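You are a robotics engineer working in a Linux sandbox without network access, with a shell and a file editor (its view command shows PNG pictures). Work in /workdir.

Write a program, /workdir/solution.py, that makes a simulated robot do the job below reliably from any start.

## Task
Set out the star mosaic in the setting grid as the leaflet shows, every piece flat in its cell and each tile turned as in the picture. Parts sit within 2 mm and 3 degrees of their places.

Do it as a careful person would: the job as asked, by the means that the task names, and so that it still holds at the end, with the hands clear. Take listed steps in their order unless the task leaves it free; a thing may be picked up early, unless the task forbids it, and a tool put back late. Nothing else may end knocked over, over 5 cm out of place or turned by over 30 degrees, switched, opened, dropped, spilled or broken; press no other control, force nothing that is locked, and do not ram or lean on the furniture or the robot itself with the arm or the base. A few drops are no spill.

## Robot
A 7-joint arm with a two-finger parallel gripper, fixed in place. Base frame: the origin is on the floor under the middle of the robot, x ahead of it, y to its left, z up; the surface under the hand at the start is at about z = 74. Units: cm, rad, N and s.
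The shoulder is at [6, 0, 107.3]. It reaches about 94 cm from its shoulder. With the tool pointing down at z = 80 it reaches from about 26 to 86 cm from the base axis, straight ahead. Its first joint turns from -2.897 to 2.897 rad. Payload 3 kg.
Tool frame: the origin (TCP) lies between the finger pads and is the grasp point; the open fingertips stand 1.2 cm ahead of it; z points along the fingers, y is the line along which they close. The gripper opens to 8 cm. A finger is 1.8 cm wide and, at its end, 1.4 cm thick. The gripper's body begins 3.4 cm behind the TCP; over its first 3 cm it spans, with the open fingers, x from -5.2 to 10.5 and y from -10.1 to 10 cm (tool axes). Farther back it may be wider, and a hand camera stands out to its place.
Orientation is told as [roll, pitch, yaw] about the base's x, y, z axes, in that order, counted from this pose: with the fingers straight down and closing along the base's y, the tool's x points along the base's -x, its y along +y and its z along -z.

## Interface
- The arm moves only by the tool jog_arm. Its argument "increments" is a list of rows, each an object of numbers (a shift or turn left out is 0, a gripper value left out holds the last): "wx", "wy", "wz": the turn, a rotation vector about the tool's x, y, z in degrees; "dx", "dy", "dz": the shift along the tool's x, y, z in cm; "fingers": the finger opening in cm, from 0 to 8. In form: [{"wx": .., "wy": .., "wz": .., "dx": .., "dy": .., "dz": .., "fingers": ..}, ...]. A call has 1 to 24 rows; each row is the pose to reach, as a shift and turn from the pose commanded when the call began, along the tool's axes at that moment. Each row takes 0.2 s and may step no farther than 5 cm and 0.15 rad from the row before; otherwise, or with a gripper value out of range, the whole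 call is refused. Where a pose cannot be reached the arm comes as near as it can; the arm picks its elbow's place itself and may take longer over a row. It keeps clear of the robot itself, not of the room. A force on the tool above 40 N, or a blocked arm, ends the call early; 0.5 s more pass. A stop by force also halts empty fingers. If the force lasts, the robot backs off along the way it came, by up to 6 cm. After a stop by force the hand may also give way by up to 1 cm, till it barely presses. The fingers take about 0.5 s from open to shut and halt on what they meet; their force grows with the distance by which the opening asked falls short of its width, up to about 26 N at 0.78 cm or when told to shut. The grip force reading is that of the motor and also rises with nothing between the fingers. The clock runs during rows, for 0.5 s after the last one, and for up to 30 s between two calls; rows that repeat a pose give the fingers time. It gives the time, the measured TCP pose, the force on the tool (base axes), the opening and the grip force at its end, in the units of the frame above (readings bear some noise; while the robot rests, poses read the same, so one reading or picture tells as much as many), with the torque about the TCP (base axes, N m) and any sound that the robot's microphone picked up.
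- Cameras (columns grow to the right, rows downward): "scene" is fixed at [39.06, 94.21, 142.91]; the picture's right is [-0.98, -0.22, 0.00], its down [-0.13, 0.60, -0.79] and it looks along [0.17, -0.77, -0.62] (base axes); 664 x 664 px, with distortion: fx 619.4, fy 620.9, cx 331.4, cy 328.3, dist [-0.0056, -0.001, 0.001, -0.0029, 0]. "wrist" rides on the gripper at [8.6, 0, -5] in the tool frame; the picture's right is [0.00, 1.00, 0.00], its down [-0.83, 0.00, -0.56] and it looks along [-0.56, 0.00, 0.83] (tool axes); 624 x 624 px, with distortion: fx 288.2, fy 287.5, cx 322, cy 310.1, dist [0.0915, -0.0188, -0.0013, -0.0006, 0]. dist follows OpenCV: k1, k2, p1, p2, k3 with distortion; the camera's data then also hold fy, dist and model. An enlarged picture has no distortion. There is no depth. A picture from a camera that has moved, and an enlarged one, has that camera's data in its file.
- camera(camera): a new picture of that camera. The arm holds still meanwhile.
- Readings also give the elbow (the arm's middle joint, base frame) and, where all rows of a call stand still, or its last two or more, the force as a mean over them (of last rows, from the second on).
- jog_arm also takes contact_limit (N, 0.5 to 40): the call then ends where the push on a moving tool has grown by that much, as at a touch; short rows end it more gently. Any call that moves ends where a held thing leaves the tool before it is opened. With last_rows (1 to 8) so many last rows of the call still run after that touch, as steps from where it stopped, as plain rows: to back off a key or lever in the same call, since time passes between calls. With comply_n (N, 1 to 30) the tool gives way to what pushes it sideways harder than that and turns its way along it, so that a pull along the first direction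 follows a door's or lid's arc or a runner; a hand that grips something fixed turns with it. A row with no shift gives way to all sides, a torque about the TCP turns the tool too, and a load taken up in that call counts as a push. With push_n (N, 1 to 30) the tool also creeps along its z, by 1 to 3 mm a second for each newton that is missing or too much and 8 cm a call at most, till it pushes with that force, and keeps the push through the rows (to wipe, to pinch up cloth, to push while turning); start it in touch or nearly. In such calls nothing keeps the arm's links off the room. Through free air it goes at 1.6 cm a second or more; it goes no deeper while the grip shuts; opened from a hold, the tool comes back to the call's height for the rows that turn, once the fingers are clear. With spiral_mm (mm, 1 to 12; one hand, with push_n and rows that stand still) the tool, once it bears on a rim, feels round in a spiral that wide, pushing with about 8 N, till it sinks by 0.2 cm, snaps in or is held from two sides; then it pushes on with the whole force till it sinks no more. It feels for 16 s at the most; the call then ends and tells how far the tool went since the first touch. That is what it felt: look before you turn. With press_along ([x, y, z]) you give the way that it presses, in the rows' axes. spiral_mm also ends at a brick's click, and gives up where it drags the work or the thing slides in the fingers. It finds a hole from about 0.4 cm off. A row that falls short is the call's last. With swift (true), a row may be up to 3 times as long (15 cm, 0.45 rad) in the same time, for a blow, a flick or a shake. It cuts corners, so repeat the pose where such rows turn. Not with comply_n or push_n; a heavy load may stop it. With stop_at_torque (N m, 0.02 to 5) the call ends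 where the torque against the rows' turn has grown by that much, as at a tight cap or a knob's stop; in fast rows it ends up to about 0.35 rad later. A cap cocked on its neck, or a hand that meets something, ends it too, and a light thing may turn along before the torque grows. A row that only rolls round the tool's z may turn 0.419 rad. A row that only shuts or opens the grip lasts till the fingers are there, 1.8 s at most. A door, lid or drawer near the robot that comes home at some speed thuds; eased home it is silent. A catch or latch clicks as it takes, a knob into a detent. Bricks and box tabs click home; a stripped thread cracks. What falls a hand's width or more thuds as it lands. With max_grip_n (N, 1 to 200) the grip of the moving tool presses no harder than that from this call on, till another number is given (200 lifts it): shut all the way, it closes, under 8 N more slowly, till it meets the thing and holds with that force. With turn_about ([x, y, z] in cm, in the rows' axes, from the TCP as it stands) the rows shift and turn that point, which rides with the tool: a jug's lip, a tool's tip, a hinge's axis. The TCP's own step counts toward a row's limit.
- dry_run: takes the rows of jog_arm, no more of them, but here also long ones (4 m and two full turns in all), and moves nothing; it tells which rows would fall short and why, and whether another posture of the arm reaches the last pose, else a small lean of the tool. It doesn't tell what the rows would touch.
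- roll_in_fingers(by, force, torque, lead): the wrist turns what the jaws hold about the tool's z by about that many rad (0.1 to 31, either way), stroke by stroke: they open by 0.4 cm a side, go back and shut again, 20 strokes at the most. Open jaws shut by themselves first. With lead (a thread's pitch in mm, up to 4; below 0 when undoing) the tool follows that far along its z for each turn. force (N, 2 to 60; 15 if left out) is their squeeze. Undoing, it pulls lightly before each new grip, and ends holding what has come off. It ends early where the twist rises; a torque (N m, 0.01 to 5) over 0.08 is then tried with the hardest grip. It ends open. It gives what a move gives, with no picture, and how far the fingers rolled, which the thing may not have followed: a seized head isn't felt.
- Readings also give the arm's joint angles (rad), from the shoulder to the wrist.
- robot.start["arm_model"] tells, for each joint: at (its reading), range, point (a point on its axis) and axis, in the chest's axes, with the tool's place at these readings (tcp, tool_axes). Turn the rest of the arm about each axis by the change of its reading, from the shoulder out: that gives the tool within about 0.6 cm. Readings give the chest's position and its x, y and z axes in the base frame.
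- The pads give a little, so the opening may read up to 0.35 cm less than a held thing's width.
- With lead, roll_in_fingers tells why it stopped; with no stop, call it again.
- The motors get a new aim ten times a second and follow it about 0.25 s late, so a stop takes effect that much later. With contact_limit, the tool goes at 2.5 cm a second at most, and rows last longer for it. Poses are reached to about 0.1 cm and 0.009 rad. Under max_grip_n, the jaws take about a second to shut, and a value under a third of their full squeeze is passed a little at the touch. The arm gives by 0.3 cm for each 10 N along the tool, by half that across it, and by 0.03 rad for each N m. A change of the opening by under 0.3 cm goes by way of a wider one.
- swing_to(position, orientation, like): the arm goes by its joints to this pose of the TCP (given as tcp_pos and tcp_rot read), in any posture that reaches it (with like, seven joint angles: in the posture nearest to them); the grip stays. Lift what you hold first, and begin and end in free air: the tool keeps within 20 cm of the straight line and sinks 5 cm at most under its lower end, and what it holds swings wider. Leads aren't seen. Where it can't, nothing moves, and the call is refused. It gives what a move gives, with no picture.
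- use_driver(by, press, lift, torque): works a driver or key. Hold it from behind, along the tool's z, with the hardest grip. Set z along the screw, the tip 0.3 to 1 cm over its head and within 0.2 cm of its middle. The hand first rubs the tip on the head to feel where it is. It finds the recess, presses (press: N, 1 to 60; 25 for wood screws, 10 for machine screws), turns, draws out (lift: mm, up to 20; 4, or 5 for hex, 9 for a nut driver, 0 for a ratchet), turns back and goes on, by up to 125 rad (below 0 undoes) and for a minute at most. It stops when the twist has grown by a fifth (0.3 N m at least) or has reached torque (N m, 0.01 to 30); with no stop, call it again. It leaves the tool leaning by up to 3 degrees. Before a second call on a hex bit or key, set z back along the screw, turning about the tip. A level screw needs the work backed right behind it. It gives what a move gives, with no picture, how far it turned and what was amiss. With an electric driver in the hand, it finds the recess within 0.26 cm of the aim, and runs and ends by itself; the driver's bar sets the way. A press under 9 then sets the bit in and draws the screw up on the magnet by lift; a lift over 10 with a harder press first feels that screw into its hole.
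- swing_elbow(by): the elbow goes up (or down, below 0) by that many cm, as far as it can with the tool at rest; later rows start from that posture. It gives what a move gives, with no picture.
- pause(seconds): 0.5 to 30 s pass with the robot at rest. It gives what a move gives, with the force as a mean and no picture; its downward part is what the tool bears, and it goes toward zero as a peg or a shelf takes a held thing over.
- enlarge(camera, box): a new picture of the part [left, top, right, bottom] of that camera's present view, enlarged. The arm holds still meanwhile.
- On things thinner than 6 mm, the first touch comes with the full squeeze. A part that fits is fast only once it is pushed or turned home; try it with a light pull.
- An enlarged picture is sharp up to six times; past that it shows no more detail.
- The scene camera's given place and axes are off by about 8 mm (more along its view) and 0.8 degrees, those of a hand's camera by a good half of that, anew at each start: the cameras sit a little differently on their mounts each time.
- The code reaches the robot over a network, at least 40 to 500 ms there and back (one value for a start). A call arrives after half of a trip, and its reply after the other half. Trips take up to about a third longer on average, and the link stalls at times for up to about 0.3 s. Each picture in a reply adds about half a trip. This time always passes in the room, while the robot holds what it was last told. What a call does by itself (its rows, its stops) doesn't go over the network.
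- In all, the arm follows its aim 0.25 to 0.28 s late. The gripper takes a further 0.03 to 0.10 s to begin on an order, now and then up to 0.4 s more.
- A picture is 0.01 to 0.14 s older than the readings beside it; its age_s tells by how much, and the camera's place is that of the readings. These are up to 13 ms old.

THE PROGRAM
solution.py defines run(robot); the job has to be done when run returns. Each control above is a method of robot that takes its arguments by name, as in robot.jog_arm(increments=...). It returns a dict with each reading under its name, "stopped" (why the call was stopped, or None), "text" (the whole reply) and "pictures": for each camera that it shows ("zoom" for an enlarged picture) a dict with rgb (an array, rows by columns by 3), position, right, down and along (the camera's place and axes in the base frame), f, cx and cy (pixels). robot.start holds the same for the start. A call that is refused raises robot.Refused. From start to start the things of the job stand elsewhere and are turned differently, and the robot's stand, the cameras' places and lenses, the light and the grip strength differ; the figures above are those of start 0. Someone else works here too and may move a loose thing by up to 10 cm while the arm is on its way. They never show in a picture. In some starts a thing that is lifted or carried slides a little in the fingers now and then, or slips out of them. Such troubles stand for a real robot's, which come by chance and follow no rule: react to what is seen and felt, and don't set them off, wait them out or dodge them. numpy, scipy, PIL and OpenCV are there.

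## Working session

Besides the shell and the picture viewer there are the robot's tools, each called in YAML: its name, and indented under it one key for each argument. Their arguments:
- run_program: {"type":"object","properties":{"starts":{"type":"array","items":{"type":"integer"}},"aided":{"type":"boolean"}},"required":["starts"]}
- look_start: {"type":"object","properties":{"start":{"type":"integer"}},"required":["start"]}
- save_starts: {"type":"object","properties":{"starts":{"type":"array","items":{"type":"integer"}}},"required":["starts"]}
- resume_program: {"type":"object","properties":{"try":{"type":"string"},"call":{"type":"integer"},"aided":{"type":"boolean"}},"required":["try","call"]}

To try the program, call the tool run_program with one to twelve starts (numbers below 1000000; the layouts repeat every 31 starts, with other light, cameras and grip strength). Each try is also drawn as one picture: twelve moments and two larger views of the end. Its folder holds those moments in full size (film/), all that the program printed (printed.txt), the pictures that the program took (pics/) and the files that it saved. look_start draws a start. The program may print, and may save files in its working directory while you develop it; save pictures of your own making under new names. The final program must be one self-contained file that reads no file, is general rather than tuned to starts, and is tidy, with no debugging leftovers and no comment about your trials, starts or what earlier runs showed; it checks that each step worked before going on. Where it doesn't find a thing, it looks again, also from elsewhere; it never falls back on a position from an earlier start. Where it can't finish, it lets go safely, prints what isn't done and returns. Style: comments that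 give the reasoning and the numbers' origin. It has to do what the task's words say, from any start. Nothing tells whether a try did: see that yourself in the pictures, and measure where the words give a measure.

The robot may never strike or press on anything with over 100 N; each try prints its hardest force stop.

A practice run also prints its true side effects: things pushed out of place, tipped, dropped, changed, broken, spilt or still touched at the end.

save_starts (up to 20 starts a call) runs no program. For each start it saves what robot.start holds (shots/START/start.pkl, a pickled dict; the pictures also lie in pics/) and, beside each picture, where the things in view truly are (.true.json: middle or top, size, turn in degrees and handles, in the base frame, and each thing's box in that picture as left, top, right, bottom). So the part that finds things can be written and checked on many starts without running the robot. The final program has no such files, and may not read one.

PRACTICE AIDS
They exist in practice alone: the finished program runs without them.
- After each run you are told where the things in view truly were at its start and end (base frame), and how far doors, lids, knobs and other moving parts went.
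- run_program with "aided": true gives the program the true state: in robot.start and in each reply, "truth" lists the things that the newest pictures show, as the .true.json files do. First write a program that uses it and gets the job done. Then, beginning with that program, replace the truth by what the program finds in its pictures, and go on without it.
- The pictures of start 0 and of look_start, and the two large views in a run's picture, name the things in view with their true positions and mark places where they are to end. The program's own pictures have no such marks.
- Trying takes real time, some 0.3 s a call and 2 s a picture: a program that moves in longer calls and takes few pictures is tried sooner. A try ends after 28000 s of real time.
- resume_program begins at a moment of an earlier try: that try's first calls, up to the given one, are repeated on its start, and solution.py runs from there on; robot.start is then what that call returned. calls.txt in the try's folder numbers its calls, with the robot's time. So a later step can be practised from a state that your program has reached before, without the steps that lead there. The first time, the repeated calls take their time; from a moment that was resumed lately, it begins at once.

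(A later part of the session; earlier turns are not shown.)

run_program:
  starts: [158,159,160,161,162,163,164,165]
  aided: true

```text
start 158: the program ran to its end; ended at 3600 s after 2063 calls; force stops 0; side effects: none; picture: runs/027_start158/film.png
truly, at the start (base frame, cm): sun mosaic tile middle [52.0, 39.6, 74.5], turned -12.0 degrees; point mosaic tile middle [49.0, -14.7, 74.5], turned 64.0 degrees; point mosaic tile middle [65.8, 28.5, 74.5], turned 88.0 degrees; diamond mosaic tile middle [85.3, 36.9, 74.5], turned -115.0 degrees; border strip middle [58.6, 52.6, 74.5], turned 6.0 degrees; sun mosaic tile middle [66.3, -11.6, 74.5], turned -6.0 degrees; point mosaic tile middle [62.9, 37.5, 74.5], turned 84.0 degrees; point mosaic tile middle [57.1, -13.4, 74.5], turned 178.0 degrees; diamond mosaic tile middle [47.3, 16.7, 74.5], turned -8.0 degrees; border strip middle [69.9, 44.2, 74.5], turned 2.0 degrees; sun mosaic tile middle [81.0, 28.5, 74.5], turned 86.0 degrees; point mosaic tile middle [80.4, -10.2, 74.5], turned -170.0 degrees; point mosaic tile middle [65.0, -18.6, 74.5], turned 89.0 degrees; diamond mosaic tile middle [73.2, -9.7, 74.5], turned -91.0 degrees; border strip middle [68.0, -24.5, 74.5], turned 0.0 degrees; sun mosaic tile middle [86.8, -19.7, 74.5], turned 108.0 degrees
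truly, at the end (base frame, cm): sun mosaic tile middle [70.8, 12.6, 75.3], turned 0.0 degrees; point mosaic tile middle [76.0, 12.6, 75.3], turned -90.0 degrees; diamond mosaic tile middle [76.0, 2.2, 75.3], turned -180.0 degrees; border strip middle [68.2, 21.5, 75.3], turned 0.0 degrees; sun mosaic tile middle [65.6, 12.6, 75.3], turned 90.0 degrees; point mosaic tile middle [60.4, 7.4, 75.3], turned 90.0 degrees; point mosaic tile middle [76.0, 7.4, 75.3], turned 0.0 degrees; diamond mosaic tile middle [60.4, 17.8, 75.3], turned 0.0 degrees; border strip middle [68.2, 25.3, 74.9], turned -1.0 degrees; sun mosaic tile middle [65.6, 7.4, 75.3], turned 180.0 degrees; point mosaic tile middle [60.4, 12.6, 75.3], turned -180.0 degrees; border strip middle [79.7, 10.0, 75.3], turned 90.0 degrees; sun mosaic tile middle [70.8, 7.4, 75.3], turned -90.0 degrees; point mosaic tile middle [70.8, 17.8, 75.3], turned 90.0 degrees; point mosaic tile middle [65.6, 17.8, 75.3], turned 0.0 degrees; diamond mosaic tile middle [76.0, 17.8, 75.3], turned 0.0 degrees
, strip 4: a pose was out of reach
step 6, strip 4: no piece stays where it was seen
step 6, strip 4: no piece stays where it was seen
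step 6, strip 4: no piece stays where it was seen
step 6, strip 4: no piece stays where it was seen
step 6, strip 4: no piece stays where it was seen
nce(slot)
    ~~~~~~~~~~~~^^^^^^
  File "solution.py", line 1709, in advance
    plan = self.approach(slot)
  File "solution.py", line 1868, in g
    r=f(self,*a,**k)
  File "solution.py", line 1868, in g
    r=f(self,*a,**k)
  File "solution.py", line 1675, in approach
    pieces, plan = self.choose(slot)
                   ~~~~~~~~~~~^^^^^^
  File "solution.py", line 1665, in choose
    self.search(slot.kind)
    ~~~~~~~~~~~^^^^^^^^^^^
  File "solution.py", line 1447, in search
    self.survey(lambda: bench.loose_of(kind))
    ~~~~~~~~~~~^^^^^^^^^^^^^^^^^^^^^^^^^^^^^^
  File "solution.py", line 1868, in g
    r=f(self,*a,**k)
  File "solution.py", line 1441, in survey
    view = self.look_from(self.bench.grid, viewpoint)
  File "solution.py", line 1345, in look_from
    return self.look()
           ~~~~~~~~~^^
  File "solution.py", line 1868, in g
    r=f(self,*a,**k)
  File "solution.py", line 1333, in look
    picture = self.robot.camera(camera="wrist")["pictures"]["wrist"]
              ~~~~~~~~~~~~~~~~~^^^^^^^^^^^^^^^^
  File "solution.py", line 1854, in call
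    if s.t>CAP: raise RuntimeError('time cap')
                ^^^^^^^^^^^^^^^^^^^^^^^^^^^^^^
RuntimeError: time cap

Not done (RuntimeError('time cap')): step 6, strip 4
Traceback (most recent call last):
  File "solution.py", line 1914, in run
    try: _run(SPY)
         ~~~~^^^^^
  File "solution.py", line 1843, in run
    job.withdraw()
    ~~~~~~~~~~~~^^
  File "solution.py", line 1829, in withdraw
    self.rise_to(TABLE + 9)
    ~~~~~~~~~~~~^^^^^^^^^^^
  File "solution.py", line 1472, in rise_to
    self.arm.move(raised(self.arm.aim, max(0.0, height - self.arm.aim[2, 3])), 1.5)
    ~~~~~~~~~~~~~^^^^^^^^^^^^^^^^^^^^^^^^^^^^^^^^^^^^^^^^^^^^^^^^^^^^^^^^^^^^^^^^^^
  File "solution.py", line 793, in move
    self.follow(self.glide(self.aim, target, step), fingers)
    ~~~~~~~~~~~^^^^^^^^^^^^^^^^^^^^^^^^^^^^^^^^^^^^^^^^^^^^^
  File "solution.py", line 776, in follow
    reply = self.robot.jog_arm(increments=rows, **options)
  File "solution.py", line 1854, in call
    if s.t>CAP: raise RuntimeError('time cap')
                ^^^^^^^^^^^^^^^^^^^^^^^^^^^^^^
RuntimeError: time cap

robot time 3600.2 cpu 763 pics 595

start 159: the program ran to its end; ended at 2763 s after 1235 calls; force stops 1, the hardest at 40 N; side effects: none; picture: runs/027_start159/film.png
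truly, at the start (base frame, cm): sun mosaic tile middle [46.1, 36.3, 74.5], turned 28.0 degrees; point mosaic tile middle [51.7, -20.6, 74.5], turned 95.0 degrees; point mosaic tile middle [64.3, 31.2, 74.5], turned 112.0 degrees; diamond mosaic tile middle [84.8, 37.6, 74.5], turned -82.0 degrees; border strip middle [74.4, 51.1, 74.5], turned -3.0 degrees; sun mosaic tile middle [63.9, -11.0, 74.5], turned -13.0 degrees; point mosaic tile middle [62.1, 39.3, 74.5], turned 85.0 degrees; point mosaic tile middle [46.8, 1.5, 74.5], turned 164.0 degrees; diamond mosaic tile middle [48.7, 20.8, 74.5], turned 0.0 degrees; border strip middle [66.8, 45.6, 74.5], turned -7.0 degrees; sun mosaic tile middle [81.5, 28.1, 74.5], turned 86.0 degrees; point mosaic tile middle [80.1, -11.6, 74.5], turned 171.0 degrees; point mosaic tile middle [63.7, -18.7, 74.5], turned 90.0 degrees; diamond mosaic tile middle [72.6, -8.7, 74.5], turned -100.0 degrees; border strip middle [61.0, -27.5, 74.5], turned -3.0 degrees; sun mosaic tile middle [87.5, -15.8, 74.5], turned 98.0 degrees
truly, at the end (base frame, cm): sun mosaic tile middle [65.6, 12.6, 75.3], turned 90.0 degrees; point mosaic tile middle [70.8, 17.8, 75.3], turned 90.0 degrees; point mosaic tile middle [60.4, 7.4, 75.3], turned 90.0 degrees; diamond mosaic tile middle [60.4, 2.2, 75.3], turned -90.0 degrees; border strip middle [68.2, -1.5, 75.3], turned -180.0 degrees; sun mosaic tile middle [70.8, 12.6, 75.3], turned 0.0 degrees; point mosaic tile middle [65.6, 17.8, 75.3], turned 0.0 degrees; point mosaic tile middle [70.8, 2.2, 75.3], turned -180.0 degrees; diamond mosaic tile middle [76.0, 17.8, 75.3], turned 0.0 degrees; border strip middle [68.2, 21.5, 75.3], turned 0.0 degrees; sun mosaic tile middle [65.6,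 7.4, 75.3], turned 180.0 degrees; point mosaic tile middle [65.6, 2.2, 75.3], turned -90.0 degrees; point mosaic tile middle [76.0, 7.4, 75.3], turned 0.0 degrees; diamond mosaic tile middle [76.0, 2.2, 75.3], turned -90.0 degrees; border strip middle [79.7, 10.0, 75.3], turned 90.0 degrees; sun mosaic tile middle [70.8, 7.4, 75.3], turned -90.0 degrees
step 2, sun 3: the piece is not seen at its cell
step 2, sun 4: the piece is not seen at its cell
step 3, point 1: the piece is not seen at its cell
step 4, point 3: stopped in row 5: the held thing left the tool; the commanded pose is now the measured one
step 5, diamond 2: the piece is not seen at its cell
step 5, diamond 4: the piece is not seen at its cell
step 6, strip 2: the piece is not felt at its cell
step 6, strip 3: the piece is not felt at its cell
step 6, strip 3: the piece does not go down into its cell
step 6, strip 3: stopped in row 19: the force on the tool passed its limit at 40 N (the readings are from after the stop); the commanded pose is now the measured one
step 6, strip 3: the piece does not go down into its cell
step 6, strip 3: the piece is not felt at its cell
step 6, strip 3: no strip can be gripped
step 6, strip 3: the piece is not felt at its cell
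step 6, strip 3: the piece is not felt at its cell
step 6, strip 4: the fingers did not close on the piece's width
step 6, strip 4: the piece is not felt at its cell
The mosaic is set out.
robot time 2763.1 cpu 163 pics 240

start 160: the program ran to its end; ended at 2051 s after 1046 calls; force stops 0; side effects: none; picture: runs/027_start160/film.png
truly, at the start (base frame, cm): sun mosaic tile middle [43.2, 24.7, 74.5], turned -38.0 degrees; point mosaic tile middle [53.3, -18.2, 74.5], turned 64.0 degrees; point mosaic tile middle [65.3, 27.7, 74.5], turned 89.0 degrees; diamond mosaic tile middle [81.6, 38.7, 74.5], turned -104.0 degrees; border strip middle [74.6, 55.3, 74.5], turned 5.0 degrees; sun mosaic tile middle [63.6, -10.9, 74.5], turned 11.0 degrees; point mosaic tile middle [65.5, 36.1, 74.5], turned 79.0 degrees; point mosaic tile middle [43.1, 2.3, 74.5], turned 148.0 degrees; diamond mosaic tile middle [51.7, 28.0, 74.5], turned -12.0 degrees; border strip middle [76.3, 47.3, 74.5], turned 8.0 degrees; sun mosaic tile middle [83.6, 29.6, 74.5], turned 84.0 degrees; point mosaic tile middle [84.1, -8.8, 74.5], turned 180.0 degrees; point mosaic tile middle [61.7, -19.1, 74.5], turned 97.0 degrees; diamond mosaic tile middle [74.8, -10.2, 74.5], turned -66.0 degrees; border strip middle [63.9, -26.2, 74.5], turned 10.0 degrees; sun mosaic tile middle [83.5, -19.1, 74.5], turned 97.0 degrees
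truly, at the end (base frame, cm): sun mosaic tile middle [70.8, 12.6, 75.3], turned 0.0 degrees; point mosaic tile middle [70.8, 2.2, 75.3], turned 180.0 degrees; point mosaic tile middle [60.4, 12.6, 75.3], turned 180.0 degrees; diamond mosaic tile middle [76.0, 2.2, 75.3], turned -90.0 degrees; border strip middle [74.6, 55.3, 74.5], turned 5.0 degrees; sun mosaic tile middle [65.6, 12.6, 75.3], turned 90.0 degrees; point mosaic tile middle [70.8, 17.8, 75.3], turned 90.0 degrees; point mosaic tile middle [60.4, 7.4, 75.3], turned 90.0 degrees; diamond mosaic tile middle [60.4, 17.8, 75.3], turned 0.0 degrees; border strip middle [50.4, 5.3, 74.5], turned -90.0 degrees; sun mosaic tile middle [65.6, 7.4, 75.3], turned -180.0 degrees; point mosaic tile middle [65.6, 2.2, 75.3], turned -90.0 degrees; point mosaic tile middle [76.0, 7.4, 75.3], turned 0.0 degrees; diamond mosaic tile middle [76.0, 17.8, 75.3], turned 0.0 degrees; border strip middle [74.1, -3.6, 75.6], turned 26.0 degrees; sun mosaic tile middle [70.8, 7.4, 75.3], turned -90.0 degrees
step 2, sun 1: stopped in row 18: the held thing left the tool; the commanded pose is now the measured one
step 2, sun 4: stopped in row 10: the held thing left the tool; the commanded pose is now the measured one
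step 3, point 2: the piece is not seen at its cell
step 3, point 2: a finger met something beside the piece
step 3, point 3: the piece is not seen at its cell
step 3, point 4: the piece is not seen at its cell
step 4, point 3: the piece is not seen at its cell
step 6, strip 1: the fingers did not close on the piece's width
step 6, strip 1: the fingers did not close on the piece's width
step 6, strip 1: stopped in row 11: the held thing left the tool; the commanded pose is now the measured one
step 6, strip 1: the piece does not go down into its cell
step 6, strip 1: the piece is not felt at its cell
step 6, strip 1: the piece does not go down into its cell
step 6, strip 1: the piece is not felt at its cell
step 6, strip 1: the piece does not go down into its cell
step 6, strip 1: the piece is not felt at its cell
step 6, strip 1: stopped in row 12: the held thing left the tool; the commanded pose is now the measured one
step 6, strip 1: stopped in row 1: the held thing left the tool; the commanded pose is now the measured one
step 6, strip 1: the piece is not felt at its cell
step 6, strip 1: the piece is not felt at its cell
Not done (Trouble('step 6, strip 1 did not succeed')): step 6, strip 1; step 6, strip 2; step 6, strip 3; step 6, strip 4
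robot time 2051.3 cpu 148 pics 185

start 161: the program ran to its end; ended at 1867 s after 900 calls; force stops 0; side effects: none; picture: runs/027_start161/film.png
truly, at the start (base frame, cm): sun mosaic tile middle [47.5, 39.0, 74.5], turned -5.0 degrees; point mosaic tile middle [46.8, -11.8, 74.5], turned 112.0 degrees; point mosaic tile middle [65.0, 31.9, 74.5], turned 95.0 degrees; diamond mosaic tile middle [84.5, 39.7, 74.5], turned -62.0 degrees; border strip middle [68.1, 51.8, 74.5], turned -8.0 degrees; sun mosaic tile middle [64.8, -10.5, 74.5], turned -11.0 degrees; point mosaic tile middle [66.5, 38.8, 74.5], turned 98.0 degrees; point mosaic tile middle [47.7, -4.0, 74.5], turned -172.0 degrees; diamond mosaic tile middle [52.2, 30.0, 74.5], turned -30.0 degrees; border strip middle [68.0, 45.9, 74.5], turned 5.0 degrees; sun mosaic tile middle [80.0, 30.8, 74.5], turned 94.0 degrees; point mosaic tile middle [81.2, -8.7, 74.5], turned -172.0 degrees; point mosaic tile middle [58.6, -18.0, 74.5], turned 68.0 degrees; diamond mosaic tile middle [73.7, -11.5, 74.5], turned -102.0 degrees; border strip middle [69.9, -24.6, 74.5], turned 1.0 degrees; sun mosaic tile middle [87.7, -15.6, 74.5], turned 94.0 degrees
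truly, at the end (base frame, cm): sun mosaic tile middle [65.6, 12.6, 75.3], turned 89.0 degrees; point mosaic tile middle [70.8, 2.3, 75.3], turned 180.0 degrees; point mosaic tile middle [65.6, 17.8, 75.3], turned 0.0 degrees; diamond mosaic tile middle [76.0, 2.2, 75.3], turned -90.0 degrees; border strip middle [68.1, 51.8, 74.5], turned -8.0 degrees; sun mosaic tile middle [70.8, 12.7, 75.3], turned 0.0 degrees; point mosaic tile middle [60.4, 7.4, 75.3], turned 89.0 degrees; point mosaic tile middle [75.9, 12.7, 75.3], turned -90.0 degrees; diamond mosaic tile middle [60.4, 2.2, 75.3], turned -90.0 degrees; border strip middle [51.2, 7.1, 74.5], turned -90.0 degrees; sun mosaic tile middle [65.6, 7.4, 75.3], turned -180.0 degrees; point mosaic tile middle [75.9, 7.5, 75.3], turned 0.0 degrees; point mosaic tile middle [70.8, 17.8, 75.3], turned 90.0 degrees; diamond mosaic tile middle [76.0, 17.8, 75.3], turned -90.0 degrees; border strip middle [77.5, -2.6, 75.8], turned 41.0 degrees; sun mosaic tile middle [70.8, 7.4, 75.3], turned -90.0 degrees
step 2, sun 3: the piece is not seen at its cell
step 3, point 2: the piece is not seen at its cell
step 3, point 4: the piece is not seen at its cell
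step 5, diamond 1: the piece is not seen at its cell
step 5, diamond 2: the piece is not seen at its cell
step 6, strip 1: the piece is not felt at its cell
step 6, strip 1: the piece does not go down into its cell
step 6, strip 1: the piece is not felt at its cell
step 6, strip 1: the piece does not go down into its cell
step 6, strip 1: the piece is not felt at its cell
step 6, strip 1: no strip can be gripped
step 6, strip 1: the fingers did not close on the piece's width
step 6, strip 1: the piece is not felt at its cell
step 6, strip 1: the piece is not felt at its cell
step 6, strip 1: no strip can be gripped
step 6, strip 1: no strip can be gripped
step 6, strip 1: the piece is not felt at its cell
step 6, strip 1: the piece is not felt at its cell
step 6, strip 1: no strip can be gripped
Not done (Trouble('step 6, strip 1 did not succeed')): step 6, strip 1; step 6, strip 2; step 6, strip 3; step 6, strip 4
robot time 1866.4 cpu 120 pics 164

start 162: the program ran to its end; ended at 2106 s after 1111 calls; force stops 1, the hardest at 40 N; side effects: none; picture: runs/027_start162/film.png
truly, at the start (base frame, cm): sun mosaic tile middle [57.0, 37.2, 74.5], turned 14.0 degrees; point mosaic tile middle [46.0, -7.2, 74.5], turned 79.0 degrees; point mosaic tile middle [64.9, 29.6, 74.5], turned 70.0 degrees; diamond mosaic tile middle [81.0, 41.6, 74.5], turned -61.0 degrees; border strip middle [63.2, 55.6, 74.5], turned -32.0 degrees; sun mosaic tile middle [66.2, -10.0, 74.5], turned 3.0 degrees; point mosaic tile middle [66.7, 36.8, 74.5], turned 94.0 degrees; point mosaic tile middle [58.9, -11.3, 74.5], turned 177.0 degrees; diamond mosaic tile middle [54.0, 29.2, 74.5], turned 10.0 degrees; border strip middle [65.6, 45.2, 74.5],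 turned 5.0 degrees; sun mosaic tile middle [82.4, 28.5, 74.5], turned 95.0 degrees; point mosaic tile middle [82.6, -7.9, 74.5], turned -178.0 degrees; point mosaic tile middle [64.7, -18.4, 74.5], turned 92.0 degrees; diamond mosaic tile middle [73.4, -8.5, 74.5], turned -99.0 degrees; border strip middle [64.7, -25.1, 74.5], turned 9.0 degrees; sun mosaic tile middle [90.1, -18.1, 74.5], turned 61.0 degrees
truly, at the end (base frame, cm): sun mosaic tile middle [70.8, 12.6, 75.3], turned 0.0 degrees; point mosaic tile middle [76.0, 7.5, 75.3], turned 0.0 degrees; point mosaic tile middle [65.6, 17.9, 75.3], turned 0.0 degrees; diamond mosaic tile middle [76.0, 2.3, 75.3], turned -90.0 degrees; border strip middle [68.2, -1.5, 75.3], turned -180.0 degrees; sun mosaic tile middle [65.6, 12.6, 75.3], turned 90.0 degrees; point mosaic tile middle [60.4, 7.4, 75.3], turned 90.0 degrees; point mosaic tile middle [70.7, 2.3, 75.3], turned -180.0 degrees; diamond mosaic tile middle [76.0, 17.8, 75.3], turned 0.0 degrees; border strip middle [56.7, 10.0, 75.3], turned -90.0 degrees; sun mosaic tile middle [70.7, 7.5, 75.3], turned -90.0 degrees; point mosaic tile middle [65.6, 2.2, 75.3], turned -90.0 degrees; point mosaic tile middle [70.8, 17.8, 75.3], turned 90.0 degrees; diamond mosaic tile middle [60.4, 17.8, 75.3], turned -90.0 degrees; border strip middle [68.2, 21.5, 75.3], turned 0.0 degrees; sun mosaic tile middle [65.6, 7.4, 75.3], turned -180.0 degrees
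step 2, sun 4: stopped in row 3: the held thing left the tool; the commanded pose is now the measured one
step 3, point 2: the piece is not seen at its cell
step 3, point 3: the piece is not seen at its cell
step 3, point 4: stopped in row 14: the force on the tool passed its limit at 40 N (the readings are from after the stop); the commanded pose is now the measured one
step 5, diamond 1: the piece is not seen at its cell
step 6, strip 2: the piece is not felt at its cell
step 6, strip 3: the piece is not felt at its cell
step 6, strip 3: a finger met something beside the piece
step 6, strip 3: a finger met something beside the piece
step 6, strip 3: a finger met something beside the piece
step 6, strip 3: a finger met something beside the piece
step 6, strip 3: the piece is not felt at its cell
The mosaic is set out.
robot time 2106.3 cpu 135 pics 190

start 163: the program ran to its end; ended at 1919 s after 949 calls; force stops 0; side effects: none; picture: runs/027_start163/film.png
truly, at the start (base frame, cm): sun mosaic tile middle [49.4, 29.4, 74.5], turned 6.0 degrees; point mosaic tile middle [53.6, -17.7, 74.5], turned 76.0 degrees; point mosaic tile middle [66.0, 29.7, 74.5], turned 90.0 degrees; diamond mosaic tile middle [83.8, 39.9, 74.5], turned -103.0 degrees; border strip middle [75.3, 53.3, 74.5], turned 6.0 degrees; sun mosaic tile middle [65.1, -10.8, 74.5], turned 37.0 degrees; point mosaic tile middle [66.0, 37.9, 74.5], turned 109.0 degrees; point mosaic tile middle [55.0, -8.8, 74.5], turned 180.0 degrees; diamond mosaic tile middle [46.6, 19.9, 74.5], turned 14.0 degrees; border strip middle [71.4, 47.7, 74.5], turned 5.0 degrees; sun mosaic tile middle [81.6, 28.7, 74.5], turned 85.0 degrees; point mosaic tile middle [80.5, -11.8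, 74.5], turned -177.0 degrees; point mosaic tile middle [61.6, -21.3, 74.5], turned 94.0 degrees; diamond mosaic tile middle [73.3, -8.2, 74.5], turned -86.0 degrees; border strip middle [76.4, -26.0, 74.5], turned -9.0 degrees; sun mosaic tile middle [91.9, -14.9, 74.5], turned 127.0 degrees
truly, at the end (base frame, cm): sun mosaic tile middle [70.8, 12.7, 75.3], turned 0.0 degrees; point mosaic tile middle [65.6, 2.2, 75.3], turned -90.0 degrees; point mosaic tile middle [70.8, 17.8, 75.3], turned 90.0 degrees; diamond mosaic tile middle [76.0, 2.3, 75.3], turned -90.0 degrees; border strip middle [62.4, 52.0, 74.5], turned 6.0 degrees; sun mosaic tile middle [65.6, 12.6, 75.3], turned 90.0 degrees; point mosaic tile middle [60.4, 7.4, 75.3], turned 90.0 degrees; point mosaic tile middle [65.6, 17.9, 75.3], turned 0.0 degrees; diamond mosaic tile middle [60.4, 17.8, 75.3], turned 0.0 degrees; border strip middle [55.3, 41.4, 74.5], turned 6.0 degrees; sun mosaic tile middle [70.7, 7.4, 75.3], turned -90.0 degrees; point mosaic tile middle [60.4, 12.6, 75.3], turned -180.0 degrees; point mosaic tile middle [70.8, 2.2, 75.3], turned -179.0 degrees; diamond mosaic tile middle [76.0, 17.9, 75.3], turned -90.0 degrees; border strip middle [65.6, -22.3, 74.5], turned -9.0 degrees; sun mosaic tile middle [65.6, 7.4, 75.3], turned -180.0 degrees
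step 2, sun 3: the piece is not seen at its cell
step 2, sun 4: the piece is not seen at its cell
step 4, point 2: the piece is not seen at its cell
step 4, point 3: the piece is not seen at its cell
step 5, diamond 1: the piece is not seen at its cell
step 5, diamond 2: the piece is not seen at its cell
Not done (Trouble('step 6, strip 1 did not succeed')): step 6, strip 1; step 6, strip 2; step 6, strip 3; step 6, strip 4
robot time 1918.5 cpu 242 pics 138

start 164: the program ran to its end; ended at 2267 s after 1179 calls; force stops 3, the hardest at 40 N; side effects: none; picture: runs/027_start164/film.png
truly, at the start (base frame, cm): sun mosaic tile middle [54.3, -13.5, 74.5], turned -57.0 degrees; point mosaic tile middle [27.2, -39.2, 74.5], turned 70.0 degrees; point mosaic tile middle [67.7, -24.9, 74.5], turned 54.0 degrees; diamond mosaic tile middle [88.2, -27.3, 74.5], turned -121.0 degrees; border strip middle [92.5, -17.6, 74.5], turned -42.0 degrees; sun mosaic tile middle [38.0, -52.5, 74.5], turned -33.0 degrees; point mosaic tile middle [66.2, -11.1, 74.5], turned 27.0 degrees; point mosaic tile middle [30.4, -48.1, 74.5], turned 125.0 degrees; diamond mosaic tile middle [45.6, -21.4, 74.5], turned -50.0 degrees; border strip middle [77.4, -14.0, 74.5], turned -43.0 degrees; sun mosaic tile middle [80.5, -35.6, 74.5], turned 69.0 degrees; point mosaic tile middle [50.6, -65.3, 74.5], turned 113.0 degrees; point mosaic tile middle [33.9, -58.8, 74.5], turned 54.0 degrees; diamond mosaic tile middle [43.6, -58.2, 74.5], turned -121.0 degrees; border strip middle [28.2, -63.3, 74.5], turned -44.0 degrees; sun mosaic tile middle [44.7, -74.8, 74.5], turned 41.0 degrees
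truly, at the end (base frame, cm): sun mosaic tile middle [59.0, -41.2, 75.3], turned -45.0 degrees; point mosaic tile middle [48.0, -37.5, 75.3], turned 45.0 degrees; point mosaic tile middle [62.7, -44.9, 75.3], turned -135.0 degrees; diamond mosaic tile middle [55.3, -52.2, 75.3], turned -135.0 degrees; border strip middle [47.2, -49.3, 75.7], turned -47.0 degrees; sun mosaic tile middle [55.3, -37.5, 75.3], turned 45.0 degrees; point mosaic tile middle [59.0, -33.8, 75.3], turned -45.0 degrees; point mosaic tile middle [47.9, -44.8, 75.3], turned -134.0 degrees; diamond mosaic tile middle [55.3, -30.2, 75.3], turned -45.0 degrees; border strip middle [63.4, -33.1, 75.3], turned -45.0 degrees; sun mosaic tile middle [55.3, -44.8, 75.3], turned -135.0 degrees; point mosaic tile middle [51.6, -33.9, 75.3], turned 135.0 degrees; point mosaic tile middle [51.6, -48.5, 75.3], turned 135.0 degrees; diamond mosaic tile middle [66.3, -41.2, 75.3], turned -136.0 degrees; border strip middle [63.4, -49.3, 75.3], turned 45.0 degrees; sun mosaic tile middle [51.6, -41.2, 75.3], turned 135.0 degrees
step 2, sun 4: the piece is not seen at its cell
step 3, point 2: the piece is not seen at its cell
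step 4, point 2: the piece is not seen at its cell
step 6, strip 1: a finger met something beside the piece
step 6, strip 4: the piece does not settle into its cell
step 6, strip 4: no strip can be gripped
step 6, strip 4: the piece does not settle into its cell
step 6, strip 4: the piece does not settle into its cell
step 6, strip 4: no strip can be gripped
step 6, strip 4: the piece does not settle into its cell
step 6, strip 4: stopped in row 16: the force on the tool passed its limit at 40 N (the readings are from after the stop); the commanded pose is now the measured one
step 6, strip 4: no strip can be gripped
step 6, strip 4: no strip can be gripped
step 6, strip 4: stopped in row 12: the force on the tool passed its limit at 40 N (the readings are from after the stop); the commanded pose is now the measured one
step 6, strip 4: stopped in row 10: the force on the tool passed its limit at 40 N (the readings are from after the stop); the commanded pose is now the measured one
step 6, strip 4: the piece does not settle into its cell
step 6, strip 4: the piece does not settle into its cell
step 6, strip 4: no strip can be gripped
Not done (Trouble('step 6, strip 4 did not succeed')): step 6, strip 4
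robot time 2266.5 cpu 163 pics 196

start 165: the program ran to its end; ended at 2259 s after 1110 calls; force stops 0; side effects: none; picture: runs/027_start165/film.png
truly, at the start (base frame, cm): sun mosaic tile middle [45.3, 30.4, 74.5], turned -2.0 degrees; point mosaic tile middle [49.8, -19.2, 74.5], turned 62.0 degrees; point mosaic tile middle [64.1, 29.2, 74.5], turned 99.0 degrees; diamond mosaic tile middle [79.7, 38.9, 74.5], turned -92.0 degrees; border strip middle [69.5, 55.4, 74.5], turned 14.0 degrees; sun mosaic tile middle [64.1, -8.5, 74.5], turned -24.0 degrees; point mosaic tile middle [57.5, 37.8, 74.5], turned 70.0 degrees; point mosaic tile middle [46.1, 0.9, 74.5], turned -164.0 degrees; diamond mosaic tile middle [45.7, 21.1, 74.5], turned 22.0 degrees; border strip middle [57.5, 46.5, 74.5], turned 5.0 degrees; sun mosaic tile middle [81.9, 30.8, 74.5], turned 88.0 degrees; point mosaic tile middle [81.5, -10.5, 74.5], turned -161.0 degrees; point mosaic tile middle [58.1, -19.9, 74.5], turned 81.0 degrees; diamond mosaic tile middle [72.0, -11.5, 74.5], turned -85.0 degrees; border strip middle [61.2, -27.5, 74.5], turned 2.0 degrees; sun mosaic tile middle [83.3, -19.8, 74.5], turned 62.0 degrees
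truly, at the end (base frame, cm): sun mosaic tile middle [70.8, 12.7, 75.3], turned 0.0 degrees; point mosaic tile middle [76.0, 7.4, 75.3], turned 0.0 degrees; point mosaic tile middle [65.6, 17.8, 75.3], turned 0.0 degrees; diamond mosaic tile middle [76.0, 2.2, 75.3], turned -91.0 degrees; border strip middle [56.7, 10.0, 75.3], turned -90.0 degrees; sun mosaic tile middle [65.6, 12.7, 75.3], turned 90.0 degrees; point mosaic tile middle [60.4, 7.4, 75.3], turned 90.0 degrees; point mosaic tile middle [70.8, 2.3, 75.3], turned 180.0 degrees; diamond mosaic tile middle [76.0, 17.8, 75.3], turned 0.0 degrees; border strip middle [67.8, 20.8, 76.3], turned 0.0 degrees; sun mosaic tile middle [65.6, 7.4, 75.3], turned -180.0 degrees; point mosaic tile middle [70.8, 17.8, 75.3], turned 90.0 degrees; point mosaic tile middle [60.4, 12.6, 75.3], turned 179.0 degrees; diamond mosaic tile middle [60.4, 2.2, 75.3], turned -90.0 degrees; border strip middle [79.7, 10.1, 75.3], turned 90.0 degrees; sun mosaic tile middle [70.8, 7.4, 75.3], turned -90.0 degrees
step 2, sun 4: the piece is not seen at its cell
step 3, point 1: the piece is not seen at its cell
step 3, point 2: the piece is not seen at its cell
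step 3, point 3: the piece is not seen at its cell
step 3, point 4: the piece is not seen at its cell
step 4, point 1: the piece is not seen at its cell
step 4, point 3: the piece is not seen at its cell
step 4, point 4: the piece is not seen at its cell
step 5, diamond 1: the piece is not seen at its cell
step 5, diamond 3: the piece is not seen at its cell
step 6, strip 2: the piece is not felt at its cell
step 6, strip 4: the piece is not felt where it was seen
step 6, strip 4: the fingers did not close on the piece's width
step 6, strip 4: no strip can be gripped
step 6, strip 4: no strip can be gripped
step 6, strip 4: the piece is not felt at its cell
step 6, strip 4: the piece is not felt at its cell
step 6, strip 4: no strip can be gripped
step 6, strip 4: no strip can be gripped
step 6, strip 4: the piece is not felt at its cell
step 6, strip 4: the piece is not felt at its cell
step 6, strip 4: no strip can be gripped
step 6, strip 4: no strip can be gripped
step 6, strip 4: the piece is not felt at its cell
step 6, strip 4: the piece is not felt at its cell
Not done (Trouble('step 6, strip 4 did not succeed')): step 6, strip 4
robot time 2259.4 cpu 204 pics 216
```

```bash
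cd /workdir; ls; ls dev dev/parts tmp; wc -l dev/parts/*; cat dev/build.sh
```

```text
dev
pics
runs
shots
solution.py
start0
tmp
trace.txt
dev:
build.sh
dbg.py
ed.py
faults.py
faults2.py
faults3.py
faults4.py
faults5.py
lib.py
off.py
parts
parts_v1
parts_v2
parts_v3
parts_v4
parts_v5
parts_v6
parts_v7
parts_v8
sol.py
x1.py
x2.py
x2b.py
xhead.py

dev/parts:
1_base.py
2_view.py
3_pieces.py
4_arm.py
5_bench.py
6_plan.py
7_job.py

tmp:
a.png
all.png
b.png
c1.py
c2.py
c3.py
c4.py
cals.pkl
d1.py
e.py
e1.py
e2.py
e3.py
e4.py
e5.py
e6.py
e7.py
f1.py
f2.py
fa.py
far.py
g1.py
g2.py
g3.py
h1.py
h2.py
h3.py
h4.py
i1.py
i2.py
j1.py
j2.py
j3.py
k1.py
k10.py
k11.py
k2.py
k3.py
k4.py
k5.py
k6.py
k7.py
k8.py
k9.py
m0.png
m1.png
mc.py
mc0.txt
mc1.txt
mc2.py
mc3.py
mc_1091.pkl
mc_1091.png
mc_1092.pkl
mc_1092.png
mc_1124.pkl
mc_1124.png
mc_126.pkl
mc_2009.pkl
mc_2009.png
mc_2026.pkl
mc_2026.png
mc_2029.pkl
mc_2029.png
mc_2086.pkl
mc_2086.png
mc_3015.pkl
mc_3015.png
mont.py
o0.txt
o1.txt
o2.txt
p1.py
p2.py
p3.py
r1.txt
r2.txt
reg.py
s.py
s1.py
sol_v5.py
st1.py
st2.py
st3.py
t.py
tr.py
z.py
z2.py
  171 dev/parts/1_base.py
  229 dev/parts/2_view.py
  282 dev/parts/3_pieces.py
  148 dev/parts/4_arm.py
  215 dev/parts/5_bench.py
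  261 dev/parts/6_plan.py
  539 dev/parts/7_job.py
 1845 total
#!/bin/bash
cd /workdir; cat dev/parts/[1-8]_*.py > dev/sol.py
if [ "$1" = final ]; then cp dev/sol.py solution.py; elif [ -n "$1" ]; then cat dev/sol.py dev/$1.py > solution.py; fi
```

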